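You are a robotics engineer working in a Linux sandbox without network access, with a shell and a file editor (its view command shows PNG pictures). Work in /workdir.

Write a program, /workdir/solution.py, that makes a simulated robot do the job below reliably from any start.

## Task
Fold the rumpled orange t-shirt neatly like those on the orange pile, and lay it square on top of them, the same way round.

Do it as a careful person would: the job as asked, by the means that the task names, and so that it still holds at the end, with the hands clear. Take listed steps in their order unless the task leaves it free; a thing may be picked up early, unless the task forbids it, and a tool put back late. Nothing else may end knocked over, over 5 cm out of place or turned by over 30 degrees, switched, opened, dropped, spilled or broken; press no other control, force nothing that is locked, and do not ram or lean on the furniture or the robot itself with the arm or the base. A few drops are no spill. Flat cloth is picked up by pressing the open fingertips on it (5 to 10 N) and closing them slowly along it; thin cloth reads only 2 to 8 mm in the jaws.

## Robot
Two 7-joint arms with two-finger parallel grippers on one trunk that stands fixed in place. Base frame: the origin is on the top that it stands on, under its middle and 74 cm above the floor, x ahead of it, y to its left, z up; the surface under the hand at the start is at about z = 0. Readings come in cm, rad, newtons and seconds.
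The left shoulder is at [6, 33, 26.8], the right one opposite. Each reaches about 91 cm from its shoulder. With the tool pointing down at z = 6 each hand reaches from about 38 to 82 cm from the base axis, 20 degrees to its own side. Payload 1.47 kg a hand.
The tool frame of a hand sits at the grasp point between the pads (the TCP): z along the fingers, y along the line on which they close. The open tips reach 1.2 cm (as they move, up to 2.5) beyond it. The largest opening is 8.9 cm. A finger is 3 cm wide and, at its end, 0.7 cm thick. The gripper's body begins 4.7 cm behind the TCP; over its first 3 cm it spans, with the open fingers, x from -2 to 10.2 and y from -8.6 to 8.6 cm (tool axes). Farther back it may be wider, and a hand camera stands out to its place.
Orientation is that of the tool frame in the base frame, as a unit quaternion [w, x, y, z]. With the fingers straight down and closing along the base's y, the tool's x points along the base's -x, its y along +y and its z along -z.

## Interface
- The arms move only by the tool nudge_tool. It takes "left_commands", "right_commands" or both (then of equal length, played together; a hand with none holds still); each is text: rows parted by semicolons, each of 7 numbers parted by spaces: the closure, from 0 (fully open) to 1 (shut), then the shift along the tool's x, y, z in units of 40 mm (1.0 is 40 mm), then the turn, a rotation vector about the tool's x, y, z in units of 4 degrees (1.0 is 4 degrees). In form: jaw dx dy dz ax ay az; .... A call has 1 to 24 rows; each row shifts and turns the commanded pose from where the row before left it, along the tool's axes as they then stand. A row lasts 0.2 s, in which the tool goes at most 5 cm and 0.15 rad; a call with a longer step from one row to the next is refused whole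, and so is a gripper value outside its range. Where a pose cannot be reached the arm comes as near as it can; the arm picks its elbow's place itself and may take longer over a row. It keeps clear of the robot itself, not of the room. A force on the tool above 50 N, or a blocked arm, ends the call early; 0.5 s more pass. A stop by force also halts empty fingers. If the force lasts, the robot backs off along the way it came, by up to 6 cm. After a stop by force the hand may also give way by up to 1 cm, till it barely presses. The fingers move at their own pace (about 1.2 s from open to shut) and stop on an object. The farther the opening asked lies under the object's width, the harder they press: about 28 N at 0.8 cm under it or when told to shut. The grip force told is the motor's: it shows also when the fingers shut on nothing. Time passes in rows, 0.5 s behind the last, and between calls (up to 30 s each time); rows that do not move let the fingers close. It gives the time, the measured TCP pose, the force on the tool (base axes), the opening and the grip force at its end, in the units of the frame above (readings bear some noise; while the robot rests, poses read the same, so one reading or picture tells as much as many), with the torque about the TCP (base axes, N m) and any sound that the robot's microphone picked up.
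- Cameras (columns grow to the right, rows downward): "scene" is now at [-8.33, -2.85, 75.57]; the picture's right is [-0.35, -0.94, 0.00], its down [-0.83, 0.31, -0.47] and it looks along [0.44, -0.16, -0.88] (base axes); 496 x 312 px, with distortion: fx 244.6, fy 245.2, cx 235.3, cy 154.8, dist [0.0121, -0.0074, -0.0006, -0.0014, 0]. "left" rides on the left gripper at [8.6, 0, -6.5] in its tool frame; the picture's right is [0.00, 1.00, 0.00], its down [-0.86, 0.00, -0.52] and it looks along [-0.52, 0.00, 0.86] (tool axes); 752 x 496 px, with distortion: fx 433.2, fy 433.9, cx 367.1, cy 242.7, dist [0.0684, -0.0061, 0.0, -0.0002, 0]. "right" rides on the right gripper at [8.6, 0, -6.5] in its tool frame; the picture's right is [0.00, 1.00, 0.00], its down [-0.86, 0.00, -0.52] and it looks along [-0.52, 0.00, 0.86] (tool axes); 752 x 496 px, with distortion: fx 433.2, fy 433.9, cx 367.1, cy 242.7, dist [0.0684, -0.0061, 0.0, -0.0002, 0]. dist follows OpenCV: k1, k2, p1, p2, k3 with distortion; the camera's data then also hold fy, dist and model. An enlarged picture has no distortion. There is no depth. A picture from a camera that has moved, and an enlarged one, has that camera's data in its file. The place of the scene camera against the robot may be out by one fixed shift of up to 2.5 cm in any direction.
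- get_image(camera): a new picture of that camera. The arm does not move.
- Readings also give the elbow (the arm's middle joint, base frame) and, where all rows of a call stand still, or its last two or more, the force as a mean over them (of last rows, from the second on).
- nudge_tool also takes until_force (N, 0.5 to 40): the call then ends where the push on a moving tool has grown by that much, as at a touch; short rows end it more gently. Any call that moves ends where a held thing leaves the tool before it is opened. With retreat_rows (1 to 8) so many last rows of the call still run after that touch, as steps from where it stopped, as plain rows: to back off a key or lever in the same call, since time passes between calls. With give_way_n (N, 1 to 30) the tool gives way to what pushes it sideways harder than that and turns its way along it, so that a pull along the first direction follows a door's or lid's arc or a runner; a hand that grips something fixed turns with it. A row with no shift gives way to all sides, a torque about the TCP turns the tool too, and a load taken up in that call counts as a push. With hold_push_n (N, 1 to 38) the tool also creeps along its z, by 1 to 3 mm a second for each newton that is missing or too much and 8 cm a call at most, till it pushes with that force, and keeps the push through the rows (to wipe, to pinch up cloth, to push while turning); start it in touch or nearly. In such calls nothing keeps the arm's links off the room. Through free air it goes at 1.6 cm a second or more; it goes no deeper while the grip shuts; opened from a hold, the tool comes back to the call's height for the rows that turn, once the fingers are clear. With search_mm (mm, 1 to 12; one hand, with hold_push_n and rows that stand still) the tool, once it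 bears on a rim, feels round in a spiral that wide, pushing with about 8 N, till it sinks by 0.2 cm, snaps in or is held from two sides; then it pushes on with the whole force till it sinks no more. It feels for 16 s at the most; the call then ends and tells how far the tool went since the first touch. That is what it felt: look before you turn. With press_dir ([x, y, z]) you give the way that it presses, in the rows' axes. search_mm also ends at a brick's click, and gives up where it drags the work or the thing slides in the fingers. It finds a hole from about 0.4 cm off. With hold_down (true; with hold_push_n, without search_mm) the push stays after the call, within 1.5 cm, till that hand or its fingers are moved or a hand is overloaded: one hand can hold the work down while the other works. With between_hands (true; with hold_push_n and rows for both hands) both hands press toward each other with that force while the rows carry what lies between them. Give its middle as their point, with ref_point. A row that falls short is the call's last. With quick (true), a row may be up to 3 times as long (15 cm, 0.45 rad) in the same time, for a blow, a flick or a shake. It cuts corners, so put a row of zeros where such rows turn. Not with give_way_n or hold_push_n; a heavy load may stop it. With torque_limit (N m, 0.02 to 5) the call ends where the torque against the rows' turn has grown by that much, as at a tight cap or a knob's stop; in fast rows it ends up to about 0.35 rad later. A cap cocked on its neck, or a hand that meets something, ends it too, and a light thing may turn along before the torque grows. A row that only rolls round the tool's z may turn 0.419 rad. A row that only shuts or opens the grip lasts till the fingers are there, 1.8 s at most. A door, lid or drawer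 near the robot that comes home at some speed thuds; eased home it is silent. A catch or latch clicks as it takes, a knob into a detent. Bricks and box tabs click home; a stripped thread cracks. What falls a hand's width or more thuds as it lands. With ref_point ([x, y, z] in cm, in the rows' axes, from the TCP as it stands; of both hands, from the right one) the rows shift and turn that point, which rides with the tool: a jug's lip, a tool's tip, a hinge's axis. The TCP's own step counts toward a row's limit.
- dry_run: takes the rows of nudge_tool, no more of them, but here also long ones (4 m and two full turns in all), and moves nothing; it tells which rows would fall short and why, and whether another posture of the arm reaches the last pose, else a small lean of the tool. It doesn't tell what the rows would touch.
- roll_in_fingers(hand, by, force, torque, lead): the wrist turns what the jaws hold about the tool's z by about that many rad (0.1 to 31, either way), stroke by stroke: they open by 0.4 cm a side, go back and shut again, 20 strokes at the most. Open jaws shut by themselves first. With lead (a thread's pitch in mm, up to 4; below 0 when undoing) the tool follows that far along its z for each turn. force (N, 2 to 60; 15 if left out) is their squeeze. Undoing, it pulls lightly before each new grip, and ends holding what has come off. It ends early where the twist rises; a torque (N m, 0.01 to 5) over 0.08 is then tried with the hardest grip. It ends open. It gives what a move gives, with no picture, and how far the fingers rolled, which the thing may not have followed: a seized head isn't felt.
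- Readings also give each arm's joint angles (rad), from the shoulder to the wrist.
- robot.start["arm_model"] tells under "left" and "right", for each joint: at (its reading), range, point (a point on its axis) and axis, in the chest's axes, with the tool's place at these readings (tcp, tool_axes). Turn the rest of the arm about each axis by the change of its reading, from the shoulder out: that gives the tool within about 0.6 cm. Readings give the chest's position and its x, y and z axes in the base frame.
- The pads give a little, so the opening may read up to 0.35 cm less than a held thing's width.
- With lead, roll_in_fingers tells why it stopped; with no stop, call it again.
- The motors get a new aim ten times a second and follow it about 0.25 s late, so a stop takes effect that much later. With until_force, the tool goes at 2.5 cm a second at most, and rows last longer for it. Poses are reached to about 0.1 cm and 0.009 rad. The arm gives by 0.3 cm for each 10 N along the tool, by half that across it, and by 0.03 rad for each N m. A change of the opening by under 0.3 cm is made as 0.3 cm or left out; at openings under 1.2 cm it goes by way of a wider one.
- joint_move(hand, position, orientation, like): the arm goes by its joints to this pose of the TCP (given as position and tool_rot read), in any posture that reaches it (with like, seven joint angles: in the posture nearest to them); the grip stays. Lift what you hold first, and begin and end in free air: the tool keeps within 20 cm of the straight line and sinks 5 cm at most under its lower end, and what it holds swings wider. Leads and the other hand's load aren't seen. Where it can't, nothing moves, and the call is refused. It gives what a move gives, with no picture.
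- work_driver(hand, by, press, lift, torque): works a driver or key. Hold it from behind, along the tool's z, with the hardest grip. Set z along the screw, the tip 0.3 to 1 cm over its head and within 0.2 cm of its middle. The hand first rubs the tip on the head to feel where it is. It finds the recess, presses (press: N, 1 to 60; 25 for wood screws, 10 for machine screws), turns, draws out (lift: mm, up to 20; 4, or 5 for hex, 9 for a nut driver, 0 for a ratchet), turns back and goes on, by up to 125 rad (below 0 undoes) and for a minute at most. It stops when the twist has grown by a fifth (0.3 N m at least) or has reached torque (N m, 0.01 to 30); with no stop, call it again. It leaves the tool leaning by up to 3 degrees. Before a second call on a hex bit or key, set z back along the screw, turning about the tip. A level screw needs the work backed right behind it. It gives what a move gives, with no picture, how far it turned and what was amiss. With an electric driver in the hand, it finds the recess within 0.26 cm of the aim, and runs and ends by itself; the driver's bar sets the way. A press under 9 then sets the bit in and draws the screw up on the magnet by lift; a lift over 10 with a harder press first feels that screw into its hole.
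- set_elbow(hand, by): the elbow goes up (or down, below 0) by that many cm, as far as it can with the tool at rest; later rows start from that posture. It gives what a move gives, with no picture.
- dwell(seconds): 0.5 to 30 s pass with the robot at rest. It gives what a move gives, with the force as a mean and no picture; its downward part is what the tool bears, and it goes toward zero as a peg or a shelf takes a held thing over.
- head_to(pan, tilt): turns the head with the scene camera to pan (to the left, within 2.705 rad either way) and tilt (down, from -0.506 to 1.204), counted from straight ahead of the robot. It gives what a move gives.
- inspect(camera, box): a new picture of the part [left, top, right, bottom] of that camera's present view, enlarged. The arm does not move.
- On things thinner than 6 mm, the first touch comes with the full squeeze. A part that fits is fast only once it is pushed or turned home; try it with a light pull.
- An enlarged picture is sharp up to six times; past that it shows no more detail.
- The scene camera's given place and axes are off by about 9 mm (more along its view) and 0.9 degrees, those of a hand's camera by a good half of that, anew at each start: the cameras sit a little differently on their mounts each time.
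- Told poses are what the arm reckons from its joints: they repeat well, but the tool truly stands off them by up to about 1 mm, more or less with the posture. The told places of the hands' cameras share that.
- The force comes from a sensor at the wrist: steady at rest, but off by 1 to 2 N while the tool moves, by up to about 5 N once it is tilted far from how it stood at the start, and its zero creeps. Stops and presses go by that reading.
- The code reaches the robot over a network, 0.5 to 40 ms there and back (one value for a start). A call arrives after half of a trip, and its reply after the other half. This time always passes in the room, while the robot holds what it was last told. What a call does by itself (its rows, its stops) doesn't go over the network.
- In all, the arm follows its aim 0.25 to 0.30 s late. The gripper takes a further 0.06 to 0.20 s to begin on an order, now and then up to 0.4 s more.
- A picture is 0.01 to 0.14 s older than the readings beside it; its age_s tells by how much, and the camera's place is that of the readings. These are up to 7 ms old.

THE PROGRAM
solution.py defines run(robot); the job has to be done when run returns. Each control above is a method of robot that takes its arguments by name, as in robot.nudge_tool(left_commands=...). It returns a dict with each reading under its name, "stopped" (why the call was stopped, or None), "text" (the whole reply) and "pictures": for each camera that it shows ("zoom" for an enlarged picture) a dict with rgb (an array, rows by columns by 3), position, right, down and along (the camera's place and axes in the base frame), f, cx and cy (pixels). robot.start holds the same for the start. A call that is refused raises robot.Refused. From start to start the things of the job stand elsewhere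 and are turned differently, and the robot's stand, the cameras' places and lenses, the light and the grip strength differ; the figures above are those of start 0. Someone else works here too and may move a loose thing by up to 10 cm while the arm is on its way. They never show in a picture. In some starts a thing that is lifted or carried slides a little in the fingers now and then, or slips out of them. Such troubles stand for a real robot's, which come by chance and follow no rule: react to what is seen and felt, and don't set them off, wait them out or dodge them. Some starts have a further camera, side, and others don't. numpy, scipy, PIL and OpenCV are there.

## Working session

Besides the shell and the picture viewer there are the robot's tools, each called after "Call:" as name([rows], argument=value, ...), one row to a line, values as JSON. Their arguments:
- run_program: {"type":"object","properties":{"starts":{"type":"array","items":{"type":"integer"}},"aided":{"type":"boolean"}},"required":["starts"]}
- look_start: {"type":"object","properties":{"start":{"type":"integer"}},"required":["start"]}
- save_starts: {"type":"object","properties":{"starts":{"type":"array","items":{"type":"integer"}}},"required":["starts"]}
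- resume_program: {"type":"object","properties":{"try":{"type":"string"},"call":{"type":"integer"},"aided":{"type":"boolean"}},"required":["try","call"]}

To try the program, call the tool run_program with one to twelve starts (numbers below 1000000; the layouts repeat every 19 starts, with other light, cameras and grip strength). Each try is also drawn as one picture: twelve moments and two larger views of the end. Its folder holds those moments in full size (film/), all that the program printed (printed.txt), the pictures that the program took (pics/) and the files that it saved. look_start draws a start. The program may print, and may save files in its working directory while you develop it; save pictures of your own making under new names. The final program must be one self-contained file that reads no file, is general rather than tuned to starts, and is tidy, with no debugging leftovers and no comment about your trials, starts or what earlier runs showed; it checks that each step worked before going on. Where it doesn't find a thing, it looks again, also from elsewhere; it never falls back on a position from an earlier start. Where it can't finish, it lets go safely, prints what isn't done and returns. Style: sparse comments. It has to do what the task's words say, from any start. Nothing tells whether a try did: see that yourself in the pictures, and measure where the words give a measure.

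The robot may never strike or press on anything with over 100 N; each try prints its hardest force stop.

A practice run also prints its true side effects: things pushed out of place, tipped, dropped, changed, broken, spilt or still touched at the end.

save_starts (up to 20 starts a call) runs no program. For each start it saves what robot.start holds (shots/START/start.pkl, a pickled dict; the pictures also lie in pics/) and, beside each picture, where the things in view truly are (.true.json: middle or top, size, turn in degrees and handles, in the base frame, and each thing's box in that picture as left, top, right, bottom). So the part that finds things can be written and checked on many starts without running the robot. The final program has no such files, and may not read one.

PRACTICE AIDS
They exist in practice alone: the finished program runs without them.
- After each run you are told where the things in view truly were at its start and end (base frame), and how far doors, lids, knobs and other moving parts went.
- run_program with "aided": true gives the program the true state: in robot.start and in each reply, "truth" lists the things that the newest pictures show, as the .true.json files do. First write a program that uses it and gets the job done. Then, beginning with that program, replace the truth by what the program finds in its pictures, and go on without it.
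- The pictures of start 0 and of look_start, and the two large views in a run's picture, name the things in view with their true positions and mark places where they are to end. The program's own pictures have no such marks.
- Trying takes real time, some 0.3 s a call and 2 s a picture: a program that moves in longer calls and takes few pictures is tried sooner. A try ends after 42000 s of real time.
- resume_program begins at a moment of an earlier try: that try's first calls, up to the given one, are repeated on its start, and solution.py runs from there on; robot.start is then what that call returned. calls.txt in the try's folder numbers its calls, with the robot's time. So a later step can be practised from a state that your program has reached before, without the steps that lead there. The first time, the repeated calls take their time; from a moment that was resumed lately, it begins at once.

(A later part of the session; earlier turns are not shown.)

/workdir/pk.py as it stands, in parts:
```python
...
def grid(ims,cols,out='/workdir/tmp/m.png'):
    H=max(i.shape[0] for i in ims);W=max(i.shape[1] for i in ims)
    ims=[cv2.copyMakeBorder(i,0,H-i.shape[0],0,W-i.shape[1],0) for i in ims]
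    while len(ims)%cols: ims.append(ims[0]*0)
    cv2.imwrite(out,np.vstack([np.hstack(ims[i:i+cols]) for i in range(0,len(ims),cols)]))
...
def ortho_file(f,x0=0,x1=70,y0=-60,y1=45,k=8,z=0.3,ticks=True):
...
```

```bash
cd /workdir; for s in 4 5 6 8 10 15; do echo == $s; cut -c1-230 runs/008_start$s/log.txt; done; python -c "
import pk
ims=[pk.ortho_file(f'runs/008_start{s}/{n}.pkl',x0=2,x1=66,y0=-46,y1=28,k=7) for s in (4,5,6) for n in ('l1_r','l2_r','l3_r')]
pk.grid(ims,3)
ims=[pk.ortho_file(f'runs/008_start{s}/{n}.pkl',x0=2,x1=66,y0=-46,y1=28,k=7) for s in (8,10,15) for n in ('l1_r','l2_r','l3_r')]
pk.grid(ims,3,'tmp/m2.png')
"
```

```text
== 4
variant 0
pinch t=13.0 real=498 l: [ 40.   28.   40.  150.1   9.9 -10.1] F[-0.2, 0.2, -0.3] w8.88 r: [ 30.4  -8.3   0.6 175.2   0.5   0.6] F[-0.4, 1.7, 13.4] w0.84
     hem [[29.3, 2.6, 0.1], [32.5, -3.3, 0.1]] sleeves [[34.3, -7.0, 0.4], [25.1, 10.1, 0.1]] neck [30.2, -8.8, 0.4] open 0.25 top 6.6
l1 t=22.5 real=719 l: [ 44.   19.9  43.8 149.9  14.1 -13.7] F[-0.1, -0.1, -0.3] w8.88 r: [ 46.1 -18.   48.1 180.1  17.8   0. ] F[-0.5, 0.2, 0.4] w8.88
     hem [[39.9, -23.2, 0.4], [43.3, -25.2, 1.2]] sleeves [[40.2, -0.7, 0.1], [32.4, -9.9, 0.1]] neck [37.8, 9.3, 0.5] open 0.43 top 5.5
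p2 t=29.6 real=944 l: [40.4 -1.   0.8 89.1  0.5 -0.8] F[0.7, 0.5, 10.9] w0.92 r: [ 39.9 -22.1   0.5  89.1   0.2  -0. ] F[-1.0, 0.3, 9.5] w0.76
     hem [[39.8, -23.1, 0.9], [41.8, -25.1, 0.9]] sleeves [[40.4, -0.8, 0.4], [32.4, -10.0, 0.1]] neck [38.6, 8.9, 0.4] open 0.38 top 5.4
l2 up t=31.7 real=1088 l: [41.9  1.4 45.2 89.7  0.4 -0.6] F[0.4, -6.1, -0.4] w0.87 r: [ 41.8 -25.5  45.5  90.2   0.2   0. ] F[0.1, 6.3, -0.3] w0.76
     hem [[41.9, -26.5, 45.9], [41.5, -26.3, 41.8]] sleeves [[42.0, 1.7, 44.7], [38.1, -7.0, 29.0]] neck [40.0, 8.8, 40.3] open 0.21 top 48.8
  stopped: stopped in row 1 (right hand): the force on the tool changed by as much as was asked; the commanded pose now lies on the row's line, as far along as the tool got
l2 taut t=32.8 real=1131 l: [41.9  1.4 45.4 89.4  0.3 -0.8] F[0.3, -4.4, -0.7] w0.87 r: [ 41.9 -25.6  45.6  90.2   0.1   0.1] F[-0.4, 4.5, 0.0] w0.73
     hem [[41.9, -26.5, 45.9], [41.7, -26.3, 41.7]] sleeves [[42.0, 1.6, 44.8], [38.2, -6.7, 28.9]] neck [40.1, 8.9, 40.5] open 0.21 top 48.9
width 27.022114723621847
l2 t=41.7 real=1642 l: [ 44.   19.9  44.  150.1  14.2 -13.9] F[0.5, 0.0, -0.3] w8.88 r: [ 46.2 -18.   47.8 180.2  17.5   0.2] F[-0.3, 0.0, 0.0] w8.88
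     hem [[23.0, -30.0, 2.0], [26.7, -29.7, 0.5]] sleeves [[17.4, -4.9, 1.4], [31.1, -10.0, 0.1]] neck [16.5, 3.0, 1.2] open 0.36 top 4.6
p3 t=48.0 real=1860 l: [ 17.6  -5.4   0.8 103.3   0.4  -0.6] F[1.0, 0.0, 13.2] w1.23 r: [ 23.4 -28.8   0.6 103.1 -10.1  -2.4] F[-1.0, 1.3, 13.4] w0.73
     hem [[23.9, -30.2, 1.3], [25.7, -30.1, 0.1]] sleeves [[17.7, -5.3, 1.0], [30.8, -9.9, 0.1]] neck [16.5, 3.0, 1.2] open 0.33 top 4.5
l3 up t=50.4 real=1989 l: [42.2  1.7 45.2 89.9  0.5 -0.3] F[0.6, -7.6, -0.4] w1.2 r: [ 41.9 -25.7  45.5  90.1  -0.2   0.1] F[-0.2, 7.6, -0.2] w0.67
     hem [[42.0, -27.1, 46.2], [42.8, -26.8, 43.0]] sleeves [[42.3, 1.7, 45.4], [37.9, -7.4, 29.0]] neck [41.4, 8.7, 40.4] open 0.17 top 47.9
  stopped: stopped in row 1 (right hand): the force on the tool changed by as much as was asked; the commanded pose now lies on the row's line, as far along as the tool got
l3 taut t=51.5 real=2054 l: [42.1  1.9 45.3 89.4  0.4 -0.6] F[0.2, -5.4, -0.6] w1.15 r: [ 42.  -25.7  45.6  90.5  -0.3   0.5] F[-0.2, 5.4, -0.4] w0.67
     hem [[42.0, -27.2, 46.3], [43.1, -26.6, 43.2]] sleeves [[42.2, 1.8, 45.5], [45.0, -9.9, 28.0]] neck [41.2, 8.2, 40.0] open 0.17 top 47.9
width 27.58569456597067
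l3 t=60.9 real=2322 l: [ 43.8  20.1  44.  149.9  14.3 -14.1] F[0.1, 0.2, -0.3] w8.88 r: [ 46.2 -17.7  47.9 180.1  17.4  -0.2] F[-0.1, 0.2, -0.2] w8.85
     hem [[23.6, -30.8, 1.9], [26.7, -30.1, 1.0]] sleeves [[17.0, -5.8, 1.6], [36.2, -11.0, 0.8]] neck [17.6, 1.7, 0.2] open 0.41 top 4.0
== 5
variant 1
pinch t=12.7 real=514 l: [ 40.1  28.   39.9 150.1   9.8 -10. ] F[0.2, 0.2, -0.2] w8.89 r: [ 35.2 -17.1   0.5 187.5   0.2   0.6] F[-0.2, 1.6, 10.5] w0.9
     hem [[31.6, -6.3, 0.1], [36.0, -11.4, 0.1]] sleeves [[38.7, -14.6, 0.4], [25.9, 0.0, 0.1]] neck [35.0, -17.6, 0.2] open 0.24 top 6.6
l1 t=21.9 real=736 l: [ 44.   20.   43.9 149.8  13.8 -13.9] F[0.6, -0.1, 0.2] w8.89 r: [ 46.  -18.1  48.1 180.2  18.1   0. ] F[0.8, 0.6, -0.2] w8.89
     hem [[40.6, -25.0, 0.3], [47.1, -21.0, 0.2]] sleeves [[48.7, -6.4, 0.6], [31.3, -8.8, 0.1]] neck [38.0, 9.3, 0.9] open 0.43 top 5.4
p2 t=32.9 real=1098 l: [49.4 -6.6  0.4 88.5 -0.1 -0.1] F[-1.0, 0.1, 5.4] w0.23 r: [ 40.9 -24.5   0.6 182.7   0.6   0.5] F[0.3, 1.5, 8.9] w0.9
     hem [[41.2, -25.0, 0.1], [47.9, -21.5, 0.2]] sleeves [[49.5, -6.6, 0.6], [31.1, -9.1, 0.1]] neck [38.6, 8.8, 0.7] open 0.45 top 4.4
l2 up t=35.2 real=1165 l: [41.9  2.1 45.8 90.2  0.8 -0.6] F[0.3, -0.3, 0.1] w0.23 r: [ 42.2 -26.   45.5 269.8  -0.6  -0.2] F[0.2, 0.1, -0.2] w0.39
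     hem [[42.6, -25.6, 45.1], [47.1, -21.5, 26.7]] sleeves [[42.0, 2.0, 46.0], [41.4, -22.5, 11.8]] neck [39.8, 0.0, 23.4] open 0.18 top 47.4
l2 taut t=38.6 real=1318 l: [42.   9.  46.  90.2  0.3  0. ] F[0.1, -1.0, -0.7] w0.23 r: [ 42.  -33.1  46.1 269.7  -0.1   0.1] F[0.1, 1.1, -0.2] w0.39
     hem [[42.3, -32.7, 45.6], [47.1, -19.6, 31.0]] sleeves [[42.1, 8.9, 46.2], [41.5, -22.5, 15.2]] neck [41.2, 1.0, 25.3] open 0.19 top 48.0
width 42.01664357301706
l2 t=47.0 real=1730 l: [ 44.1  20.1  44.  150.   13.9 -13.9] F[0.4, -0.3, 0.3] w8.89 r: [ 46.3 -18.   47.9 179.8  17.6   0.3] F[0.5, 0.6, 0.3] w8.85
     hem [[25.2, -28.6, 1.5], [34.4, -12.0, 2.0]] sleeves [[10.0, 8.3, 2.0], [50.3, -12.1, 1.0]] neck [33.6, 7.7, 0.3] open 0.68 top 3.7
p3 t=57.9 real=2109 l: [ 10.    7.8   0.5 113.    0.3  -0.8] F[2.2, 1.0, 10.3] w0.86 r: [ 25.4 -27.5   0.5 112.9  -5.8  -1.8] F[-0.3, 0.7, 10.8] w0.66
     hem [[26.5, -29.1, 2.1], [33.5, -12.6, 1.9]] sleeves [[10.2, 8.4, 1.7], [49.4, -12.3, 1.0]] neck [32.4, 7.3, 0.6] open 0.65 top 3.9
l3 up t=60.4 real=2188 l: [42.2  6.  45.4 89.8 -0.2  0.9] F[0.3, -0.2, -0.5] w0.27 r: [ 42.1 -30.2  45.5  90.5  -0.6   0.2] F[0.0, 0.2, -0.2] w0.62
     hem [[42.3, -32.3, 47.2], [45.8, -23.1, 30.9]] sleeves [[42.3, 6.6, 46.6], [44.3, -27.4, 15.8]] neck [43.9, -2.6, 23.3] open 0.18 top 48.3
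  stopped: stopped in row 3 (right hand): the force on the tool changed by as much as was asked; the commanded pose now lies on the row's line, as far along as the tool got
l3 taut t=63.1 real=2277 l: [42.1 10.3 45.7 89.8  0.   0.2] F[0.3, -2.5, -0.1] w0.27 r: [ 42.  -34.5  45.9  90.    0.    0.2] F[0.2, 2.6, 0.2] w0.62
     hem [[42.1, -36.5, 47.5], [46.1, -21.7, 34.7]] sleeves [[42.1, 11.0, 46.9], [40.2, -27.1, 18.5]] neck [40.4, -2.5, 25.5] open 0.19 top 48.5
width 44.84011151537614
l3 t=71.0 real=2445 l: [ 44.   20.   44.1 150.   14.1 -13.8] F[0.3, -0.3, 0.2] w8.85 r: [ 46.2 -18.2  47.9 180.   17.5   0.3] F[0.5, 0.3, -0.1] w8.89
     hem [[24.5, -33.1, 2.8], [31.8, -14.8, 1.3]] sleeves [[9.2, 9.8, 0.5], [46.9, -15.7, 0.1]] neck [33.2, 6.1, 0.9] open 0.66 top 3.9
== 6
variant 2
pinch t=13.1 real=489 l: [ 40.   28.   40.  150.1  10.1 -10.2] F[0.0, -0.1, -0.2] w8.89 r: [ 41.5 -17.1   0.6 178.2   0.4   0.7] F[0.4, 1.2, 10.4] w0.83
     hem [[39.7, -5.8, 0.1], [43.2, -11.6, 0.1]] sleeves [[45.3, -15.2, 0.3], [35.1, 1.3, 0.1]] neck [41.4, -17.4, 0.4] open 0.24 top 6.6
l1 t=23.1 real=723 l: [ 44.   20.1  43.9 149.9  13.6 -13.7] F[0.2, 0.0, 0.0] w8.89 r: [ 46.  -17.8  48.1 179.9  17.9  -0.4] F[0.6, 0.1, 0.0] w8.89
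     hem [[41.7, -23.3, 0.8], [45.8, -22.4, 0.2]] sleeves [[43.0, -5.9, 0.1], [30.8, -8.5, 0.1]] neck [37.9, 9.1, 0.9] open 0.43 top 5.1
p2 t=34.0 real=1202 l: [44.1 -6.6  0.6 83.1  0.6 -0.5] F[3.7, 9.5, 8.5] w0.73 r: [ 41.6 -22.4   0.5  82.8   0.6   0.9] F[-5.7, -9.4, 11.1] w0.81
     hem [[41.7, -23.6, 0.4], [46.3, -22.0, 0.2]] sleeves [[44.1, -6.4, 0.5], [30.8, -8.6, 0.1]] neck [38.5, 8.8, 0.9] open 0.41 top 4.4
  short: right [ 42. -26.  46.  90.   0.   0.   0.] [ 42.6 -23.8  45.6  90.1  -1.   -1.3   0. ] []
l2 up t=36.1 real=1408 l: [41.4  0.6 45.7 88.5  0.8 -0.5] F[0.6, -9.8, -0.2] w0.68 r: [ 42.6 -23.8  45.6  90.1  -1.   -1.3] F[-0.7, 9.3, -0.3] w0.47
     hem [[42.8, -24.9, 45.4], [44.2, -14.2, 34.9]] sleeves [[41.4, 0.8, 45.6], [38.0, -13.0, 21.8]] neck [41.8, 9.0, 26.0] open 0.18 top 48.2
  stopped: stopped in row 1 (left hand): the force on the tool changed by as much as was asked; the commanded pose now lies on the row's line, as far along as the tool got
l2 taut t=37.3 real=1513 l: [41.4  0.4 45.7 88.2  0.9 -0.6] F[0.5, -6.4, -0.1] w0.68 r: [ 42.7 -23.9  45.5  90.3  -0.8  -1. ] F[-0.3, 6.2, -0.1] w0.44
     hem [[42.8, -25.1, 45.3], [44.1, -13.7, 34.1]] sleeves [[41.4, 0.6, 45.5], [37.6, -13.1, 21.7]] neck [41.1, 9.3, 26.0] open 0.18 top 48.2
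width 24.322451400759764
l2 t=45.6 real=1830 l: [ 44.   19.9  44.  150.1  14.  -13.7] F[0.1, 0.1, -0.1] w8.84 r: [ 46.  -18.1  47.9 179.9  17.8  -0.5] F[0.5, -0.4, 0.3] w8.89
     hem [[24.3, -30.2, 1.4], [32.2, -17.7, 1.3]] sleeves [[17.6, -7.3, 1.5], [40.6, -15.1, 0.1]] neck [32.2, 6.5, 0.8] open 0.48 top 4.2
p3 t=60.7 real=2354 l: [ 17.6  -8.2   0.8 108.4   0.6  -0.4] F[1.6, 1.4, 15.3] w0.81 r: [ 24.6 -29.1   0.5 108.3  -8.3  -1.8] F[-0.1, -1.7, 11.3] w0.88
     hem [[24.9, -30.0, 1.2], [31.3, -18.2, 1.3]] sleeves [[17.6, -7.8, 0.7], [40.5, -14.8, 0.1]] neck [31.4, 6.5, 0.8] open 0.46 top 4.3
  stopped: stopped in row 9 (right hand): the held thing left the tool; the commanded pose is now the measured one
l3 up t=63.0 real=2426 l: [42.2  2.1 45.1 89.8  0.6 -0.4] F[-0.1, 0.1, -0.4] w0.73 r: [ 41.8 -26.   45.6  89.8  -0.   -0.3] F[0.7, -0.1, -0.1] w0.0
     hem [[44.4, 2.8, 16.6], [47.8, -1.2, 28.8]] sleeves [[42.2, 2.5, 45.0], [45.4, 6.2, 15.6]] neck [46.3, 10.8, 26.7] open 0.12 top 48.1
l3 taut t=67.1 real=2543 l: [42.   9.  46.  90.   0.1 -0.2] F[0.0, 0.0, -0.5] w0.73 r: [ 42.  -32.9  46.   90.    0.   -0.3] F[0.5, 0.2, 0.1] w0.0
     hem [[42.4, 4.1, 17.0], [47.0, 5.0, 29.6]] sleeves [[42.0, 9.5, 45.9], [39.5, 6.8, 15.7]] neck [45.9, 18.4, 27.7] open 0.13 top 49.0
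width 41.94343751300306
l3 t=75.7 real=2736 l: [ 44.1  20.   44.  149.9  14.  -13.7] F[-0.1, 0.1, 0.1] w8.89 r: [ 46.1 -17.9  48.  179.9  17.7   0.1] F[-0.2, 0.2, 0.2] w8.84
     hem [[26.0, 3.6, 0.6], [27.8, 11.2, 4.3]] sleeves [[11.9, 9.6, 1.1], [24.7, 8.0, 0.1]] neck [23.9, 21.8, 0.2] open 0.23 top 7.6
== 8
variant 3
pinch t=13.4 real=563 l: [ 40.   27.9  40.  150.1   9.9 -10. ] F[0.0, -0.4, 0.0] w8.88 r: [ 38.8 -16.1   0.6 204.5   0.2   0.2] F[-0.7, 1.6, 10.6] w0.84
     hem [[32.4, -6.9, 0.1], [38.1, -10.5, 0.1]] sleeves [[41.6, -12.8, 0.3], [25.1, -2.5, 0.1]] neck [38.9, -16.6, 0.3] open 0.24 top 6.6
l1 t=22.7 real=757 l: [ 44.2  19.9  43.9 150.2  13.8 -14. ] F[0.3, 0.1, 0.3] w8.88 r: [ 46.2 -18.   48.2 180.2  17.5  -0.1] F[0.1, 0.0, 0.4] w8.85
     hem [[40.6, -22.7, 0.2], [46.8, -24.2, 0.5]] sleeves [[42.7, -4.3, 0.1], [29.4, -11.3, 0.5]] neck [37.9, 9.5, 0.4] open 0.46 top 5.4
p2 t=30.0 real=1075 l: [ 43.4  -4.1   0.7 148.4   0.5  -0.4] F[-0.6, -2.2, 10.6] w0.39 r: [ 41.  -22.1   0.5 182.7   0.6   0.4] F[-0.9, 4.0, 8.0] w0.64
     hem [[40.7, -22.2, 0.1], [47.0, -24.6, 0.6]] sleeves [[42.8, -4.3, 0.0], [29.4, -11.9, 0.6]] neck [38.1, 8.4, 0.5] open 0.43 top 5.0
  short: left [42.   2.  46.  90.   0.9 -0.8  0. ] [41.5  0.1 45.4 88.9  0.2 -3.   0. ] []
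  short: right [ 42. -26.  46. 270.   0.   0.   0.] [ 41.8 -23.7  45.5 271.   -0.5   1.9   0. ] []
l2 up t=32.9 real=1187 l: [41.5  0.1 45.4 88.9  0.2 -3. ] F[0.4, -36.9, -0.1] w0.31 r: [ 41.8 -23.7  45.5 271.   -0.5   1.9] F[-0.7, 36.7, 0.1] w0.48
     hem [[41.9, -23.8, 45.0], [42.5, -14.0, 29.5]] sleeves [[44.5, -2.8, 32.7], [36.3, -12.1, 30.2]] neck [40.8, 6.7, 34.7] open 0.21 top 47.3
  stopped: stopped in row 1 (right hand): the force on the tool changed by as much as was asked; the commanded pose now lies on the row's line, as far along as the tool got
l2 taut t=33.9 real=1254 l: [41.2 -0.7 45.5 88.3  0.2 -4.3] F[0.4, -17.0, -0.5] w0.36 r: [ 41.7 -22.8  45.5 271.7  -0.5   2.9] F[-0.2, 16.5, -0.1] w0.48
     hem [[41.8, -22.9, 45.0], [43.2, -13.9, 28.0]] sleeves [[44.1, -3.2, 32.4], [36.1, -11.5, 29.3]] neck [41.3, 6.6, 34.8] open 0.2 top 47.2
width 22.160546115809233
l2 t=41.8 real=1774 l: [ 44.   19.5  44.6 149.6  13.9 -12.1] F[0.0, -0.2, -0.1] w8.88 r: [ 46.1 -17.5  48.  180.7  17.9  -0.6] F[-0.3, 0.0, 0.1] w8.88
     hem [[24.4, 6.5, 1.4], [32.7, -12.3, 0.2]] sleeves [[23.2, -11.3, 0.1], [15.5, -13.5, 2.9]] neck [16.2, -1.6, 0.8] open 0.27 top 7.8
  short: left [ 23.1 -11.3   5.   86.8   0.    0.    4.5] [ 32.6   2.9  30.  117.9   4.3  -8.6   4.5] ['left hand out of reach, approached as far as the arm can: row 4 (row 4: the arm would meet the other arm; short by 4.2 cm and 
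  short: right [ 24.    5.5   5.  266.8   0.    0.    4.5] [ 33.3  -4.8  31.8 228.9   9.1   3.5   4.5] ['left hand out of reach, approached as far as the arm can: row 4 (row 4: the arm would meet the other arm; short by 4.2 cm and
  stopped: stopped in row 1 (left hand): the arm was blocked (hand on the other arm); the commanded pose is now the measured one
p3 t=44.1 real=1784 l: [ 32.5   2.8  29.9 118.3   3.9  -9.4] F[0.4, 0.2, -0.8] w4.48 r: [ 33.2  -4.7  31.7 228.8   9.3   4.2] F[-0.2, 0.2, 0.8] w4.48
     hem [[24.4, 6.5, 1.4], [32.7, -12.3, 0.2]] sleeves [[23.2, -11.3, 0.1], [15.5, -13.5, 2.9]] neck [16.2, -1.6, 0.8] open 0.27 top 7.8
  stopped: stopped in row 10 (right hand): the force on the tool passed its limit at 61 N (the readings are from after the stop) (hand on the other arm); the commanded pose is now the measured one
l3 up t=46.6 real=1795 l: [40.4 -2.7 44.5 88.5  4.2  5.1] F[0.6, 0.0, 1.0] w0.0 r: [ 41.3 -20.1  45.3 270.6   0.4  -6.3] F[0.5, 0.0, 1.2] w0.0
     hem [[24.4, 6.5, 1.4], [32.7, -12.3, 0.2]] sleeves [[23.2, -11.3, 0.1], [15.5, -13.5, 2.9]] neck [16.2, -1.6, 0.8] open 0.27 top 7.8
  stopped: stopped in row 1 (right hand): the force on the tool changed by as much as was asked (hand on the other arm); the commanded pose now lies on the row's line, as far along as the tool got
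l3 taut t=47.6 real=1800 l: [40.2 -3.  44.4 88.3  3.8  3.3] F[-0.1, -0.4, 0.1] w0.0 r: [ 41.3 -19.9  45.3 271.2   0.5  -4.8] F[0.0, 0.0, 0.1] w0.0
     hem [[24.4, 6.5, 1.4], [32.7, -12.3, 0.2]] sleeves [[23.2, -11.3, 0.1], [15.5, -13.5, 2.9]] neck [16.2, -1.6, 0.8] open 0.27 top 7.8
width 16.8955517299609
  short: left [ 17.8 -15.8   6.  108.   19.    6.1   4. ] [ 18.4 -15.8   1.6 108.   19.1   6.2   4. ] ['left hand out of reach, approached as far as the arm can: row 19 (row 19: the arm would meet the other arm; short by 0.8 cm an
  short: right [ 22.6 -30.5   6.  288.  -12.5   1.    4. ] [ 22.6 -30.4   2.  288.  -12.4   1.2   4. ] ['left hand out of reach, approached as far as the arm can: row 19 (row 19: the arm would meet the other arm; short by 0.8 cm a
l3 t=56.1 real=1905 l: [ 44.1  20.   43.9 150.   13.9 -14.1] F[-0.1, -0.3, 0.1] w8.88 r: [ 46.1 -17.9  47.9 180.1  17.6  -0.1] F[0.2, 0.0, 0.4] w8.88
     hem [[24.4, 6.5, 1.4], [32.6, -12.4, 0.2]] sleeves [[23.2, -11.3, 0.1], [15.1, -13.4, 2.8]] neck [16.2, -1.6, 0.8] open 0.27 top 7.6
== 10
variant 4
pinch t=8.5 real=219 l: [ 40.   28.   40.1 150.2   9.8 -10. ] F[0.1, -0.4, 0.0] w8.88 r: [ 30.5  -7.8   0.5 165.6   0.2   0.4] F[-0.1, -0.5, 8.2] w0.43
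     hem [[31.3, 3.4, 0.1], [33.4, -3.0, 0.1]] sleeves [[34.7, -6.9, 0.5], [28.3, 11.4, 0.1]] neck [30.3, -7.8, 0.2] open 0.24 top 6.6
l1 t=18.0 real=594 l: [ 44.   20.   44.  150.   13.9 -14. ] F[0.1, -0.1, 0.0] w8.88 r: [ 46.2 -18.   48.  180.3  17.8   0.1] F[0.9, 0.1, -0.3] w8.83
     hem [[36.4, -23.1, 0.9], [39.8, -22.8, 0.5]] sleeves [[49.6, -6.7, 0.1], [27.5, -10.0, 0.1]] neck [37.5, 9.0, 0.8] open 0.38 top 7.5
p2 t=25.4 real=728 l: [50.3 -6.8  0.3 89.8 -0.3  0.2] F[-0.9, 0.4, 5.4] w0.36 r: [ 26.8 -10.2   0.3 287.1  -0.1  -0.2] F[0.6, 0.1, 2.7] w0.28
     hem [[36.4, -23.2, 0.8], [39.9, -22.8, 0.5]] sleeves [[50.4, -7.0, 0.7], [26.8, -10.2, 0.1]] neck [37.6, 8.6, 0.9] open 0.39 top 7.6
l2 up t=27.7 real=789 l: [41.9  7.2 45.7 90.4  0.2 -0.1] F[0.1, -0.3, -0.5] w0.36 r: [ 41.9 -31.2  45.7 269.8  -0.1   0.1] F[0.1, 0.4, -0.6] w0.28
     hem [[42.2, -25.1, 12.7], [43.6, 4.8, 13.4]] sleeves [[41.9, 6.9, 46.1], [41.9, -31.2, 45.5]] neck [37.7, -7.5, 39.7] open 0.19 top 47.5
  stopped: stopped in row 3 (left hand): the force on the tool changed by as much as was asked; the commanded pose now lies on the row's line, as far along as the tool got
l2 taut t=30.0 real=843 l: [41.9 10.3 45.8 89.8 -0.3 -0.2] F[0.1, -2.7, -0.4] w0.36 r: [ 42.  -34.3  45.9 269.7  -0.1   0.1] F[-0.2, 2.7, -0.6] w0.28
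     hem [[42.3, -25.5, 15.7], [42.1, 3.8, 15.0]] sleeves [[41.9, 10.0, 46.2], [41.9, -34.4, 45.7]] neck [35.9, -9.3, 43.9] open 0.19 top 47.5
width 44.599860988474
l2 t=38.3 real=1129 l: [ 44.1  20.   44.  150.3  13.8 -13.9] F[0.1, -0.5, -0.1] w8.88 r: [ 46.5 -18.2  47.9 179.9  17.4  -0.2] F[0.9, 0.1, 0.0] w8.83
     hem [[54.2, -20.6, 1.0], [54.0, 10.3, 1.4]] sleeves [[23.8, 14.7, 2.3], [23.1, -28.2, 0.1]] neck [16.1, -4.3, 0.2] open 0.9 top 3.3
p3 t=49.1 real=1686 l: [ 23.6  15.4   0.4 180.1   0.3  -0.3] F[0.3, -1.8, 6.1] w0.8 r: [ 54.3 -20.4   0.3 180.   -0.2   0.1] F[-0.9, 1.2, 5.6] w0.28
     hem [[54.6, -20.4, 0.5], [54.0, 8.6, 1.4]] sleeves [[24.3, 15.2, 1.3], [22.8, -27.3, 0.1]] neck [15.5, -3.5, 0.2] open 0.87 top 2.8
l3 up t=51.4 real=1773 l: [42.  10.5 45.6 89.7 -0.2  0.4] F[0.0, -0.3, -0.4] w0.43 r: [ 41.7 -34.4  45.7  90.3   0.3  -0.5] F[0.5, 0.5, -0.3] w0.28
     hem [[41.6, -34.6, 45.9], [43.7, -13.0, 23.9]] sleeves [[41.9, 9.6, 46.4], [40.1, -19.3, 15.5]] neck [41.8, 3.9, 25.7] open 0.18 top 48.0
  stopped: stopped in row 3 (right hand): the force on the tool changed by as much as was asked; the commanded pose now lies on the row's line, as far along as the tool got
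l3 taut t=53.9 real=1847 l: [42.  14.1 45.8 90.  -0.2  0. ] F[0.1, -2.4, -0.3] w0.48 r: [ 41.9 -38.2  45.9  90.    0.1  -0.2] F[-0.2, 3.0, -0.4] w0.28
     hem [[41.8, -38.3, 46.1], [44.4, -13.3, 28.9]] sleeves [[42.0, 13.3, 46.6], [39.1, -19.5, 19.2]] neck [41.4, 3.9, 27.7] open 0.17 top 48.2
width 52.27058655822625
l3 t=62.5 real=2089 l: [ 43.9  20.   44.1 150.   14.  -14. ] F[0.3, -0.4, -0.3] w8.88 r: [ 46.2 -18.   48.  179.9  17.8   0.1] F[0.8, -0.2, 0.2] w8.88
     hem [[20.5, -27.0, 0.9], [31.6, 0.3, 1.5]] sleeves [[5.7, 17.6, 2.0], [43.2, -4.6, 0.3]] neck [28.3, 17.0, 0.2] open 0.64 top 4.5
== 15
variant 5
pinch t=13.3 real=532 l: [ 40.   28.   39.9 150.2   9.9 -10. ] F[-0.1, -0.3, 0.0] w8.88 r: [ 36.3  -7.4   0.5 188.   -0.    0.5] F[0.1, 2.3, 8.8] w0.85
     hem [[32.8, 3.3, 0.1], [37.2, -1.8, 0.1]] sleeves [[39.9, -5.0, 0.3], [27.0, 9.6, 0.1]] neck [36.1, -7.9, 0.2] open 0.25 top 6.6
l1 t=25.2 real=772 l: [ 44.1  20.   44.  150.2  14.2 -14.2] F[0.0, -0.1, -0.1] w8.88 r: [ 46.1 -17.9  48.1 180.3  17.9  -0.1] F[-0.4, 0.1, 0.1] w8.83
     hem [[40.1, -22.7, 1.3], [44.0, -24.9, 0.2]] sleeves [[42.8, -7.8, 0.1], [28.3, -11.8, 1.6]] neck [37.7, 9.0, 0.6] open 0.46 top 4.9
p2 t=32.5 real=1026 l: [ 43.7  -7.7   0.7 108.6   0.2  -0.3] F[-0.8, 0.1, 9.3] w0.69 r: [ 27.8 -11.8   0.3 284.5   0.3   0.2] F[0.8, 1.3, 6.7] w0.32
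     hem [[39.9, -22.6, 1.4], [44.0, -24.9, 0.2]] sleeves [[43.7, -7.8, 0.8], [28.0, -12.0, 1.2]] neck [38.2, 8.1, 0.6] open 0.45 top 4.3
l2 up t=34.9 real=1125 l: [41.9  3.1 45.4 90.2 -0.2 -0.3] F[0.3, -9.4, -0.3] w0.69 r: [ 42.  -27.1  45.8 270.6  -0.3   0.2] F[-0.5, 9.6, -0.6] w0.32
     hem [[44.0, -10.2, 19.7], [43.7, -3.0, 30.9]] sleeves [[41.9, 3.0, 45.6], [42.1, -27.7, 46.6]] neck [35.6, -5.7, 34.7] open 0.17 top 48.2
  stopped: stopped in row 1 (right hand): the force on the tool changed by as much as was asked; the commanded pose now lies on the row's line, as far along as the tool got
l2 taut t=36.2 real=1176 l: [41.8  3.2 45.6 89.8 -0.1 -0.4] F[0.3, -7.6, -0.3] w0.64 r: [ 41.9 -27.2  45.9 270.6  -0.4   0.2] F[-0.5, 8.6, -0.3] w0.32
     hem [[44.6, -10.1, 20.0], [43.7, -2.7, 31.0]] sleeves [[41.9, 3.1, 45.7], [42.0, -28.1, 46.6]] neck [35.6, -5.7, 35.1] open 0.16 top 48.3
width 30.47270170459555
  stopped: stopped in row 19 (right hand): the arm was blocked (forearm on something outside); the commanded pose is now the measured one
  stopped: stopped in row 2 (right hand): the arm was blocked (forearm on something outside); the commanded pose is now the measured one
l2 t=42.5 real=1672 l: [22.9 -0.5  6.  90.1 20.5  0.6] F[0.3, -6.0, 5.9] w4.21 r: [ 22.9 -30.5   5.4 269.8 -10.3  -7. ] F[0.3, 0.5, -0.1] w4.81
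     hem [[47.7, -15.9, 0.7], [38.1, -6.0, 1.0]] sleeves [[24.7, 0.0, 1.7], [14.3, -14.2, 1.3]] neck [29.3, -7.6, 0.2] open 0.33 top 7.0
p3 t=54.3 real=2127 l: [ 24.3   0.1   1.  179.5   1.   -1.1] F[-2.2, 0.1, 20.1] w0.97 r: [ 47.8 -15.8   0.3 180.3   0.2   0. ] F[-1.0, -0.7, 4.3] w0.23
     hem [[47.4, -15.8, 1.0], [38.1, -6.5, 1.2]] sleeves [[25.0, 0.0, 0.4], [14.3, -14.3, 1.3]] neck [29.2, -7.3, 0.1] open 0.32 top 5.6
l3 up t=57.5 real=2244 l: [42.5  1.9 44.9 90.6  0.1 -0.1] F[-0.2, -1.2, -0.5] w0.81 r: [ 42.  -25.9  45.8 269.6  -0.1   0.2] F[-0.4, 1.3, -0.5] w0.23
     hem [[42.0, -26.5, 46.5], [43.3, -15.2, 41.5]] sleeves [[42.4, 0.8, 44.1], [38.5, -9.0, 20.8]] neck [49.7, -3.2, 29.8] open 0.18 top 48.5
  stopped: stopped in row 3 (right hand): the force on the tool changed by as much as was asked; the commanded pose now lies on the row's line, as far along as the tool got
l3 taut t=59.9 real=2337 l: [42.2  5.2 45.4 90.3 -0.2 -0.2] F[-0.1, -3.4, -0.1] w0.81 r: [ 42.  -29.2  46.  269.8  -0.2   0. ] F[0.1, 4.0, -0.4] w0.21
     hem [[42.0, -30.0, 46.4], [43.6, -13.0, 45.1]] sleeves [[42.1, 3.9, 44.7], [38.6, -9.5, 23.0]] neck [50.0, -0.8, 30.8] open 0.18 top 49.3
width 34.35346948785389
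  stopped: stopped in row 13 (right hand): the arm was blocked; the commanded pose is now the measured one
l3 t=66.4 real=2512 l: [ 44.   20.   44.  149.9  13.9 -13.8] F[0.1, 0.1, -0.3] w8.83 r: [ 46.  -18.   48.  180.1  17.9   0. ] F[0.1, 0.0, -0.2] w8.88
     hem [[37.0, -22.8, 0.4], [34.1, -7.5, 2.5]] sleeves [[27.9, 6.4, 2.3], [44.6, -6.0, 0.1]] neck [39.2, 1.8, 3.1] open 0.31 top 8.0
```

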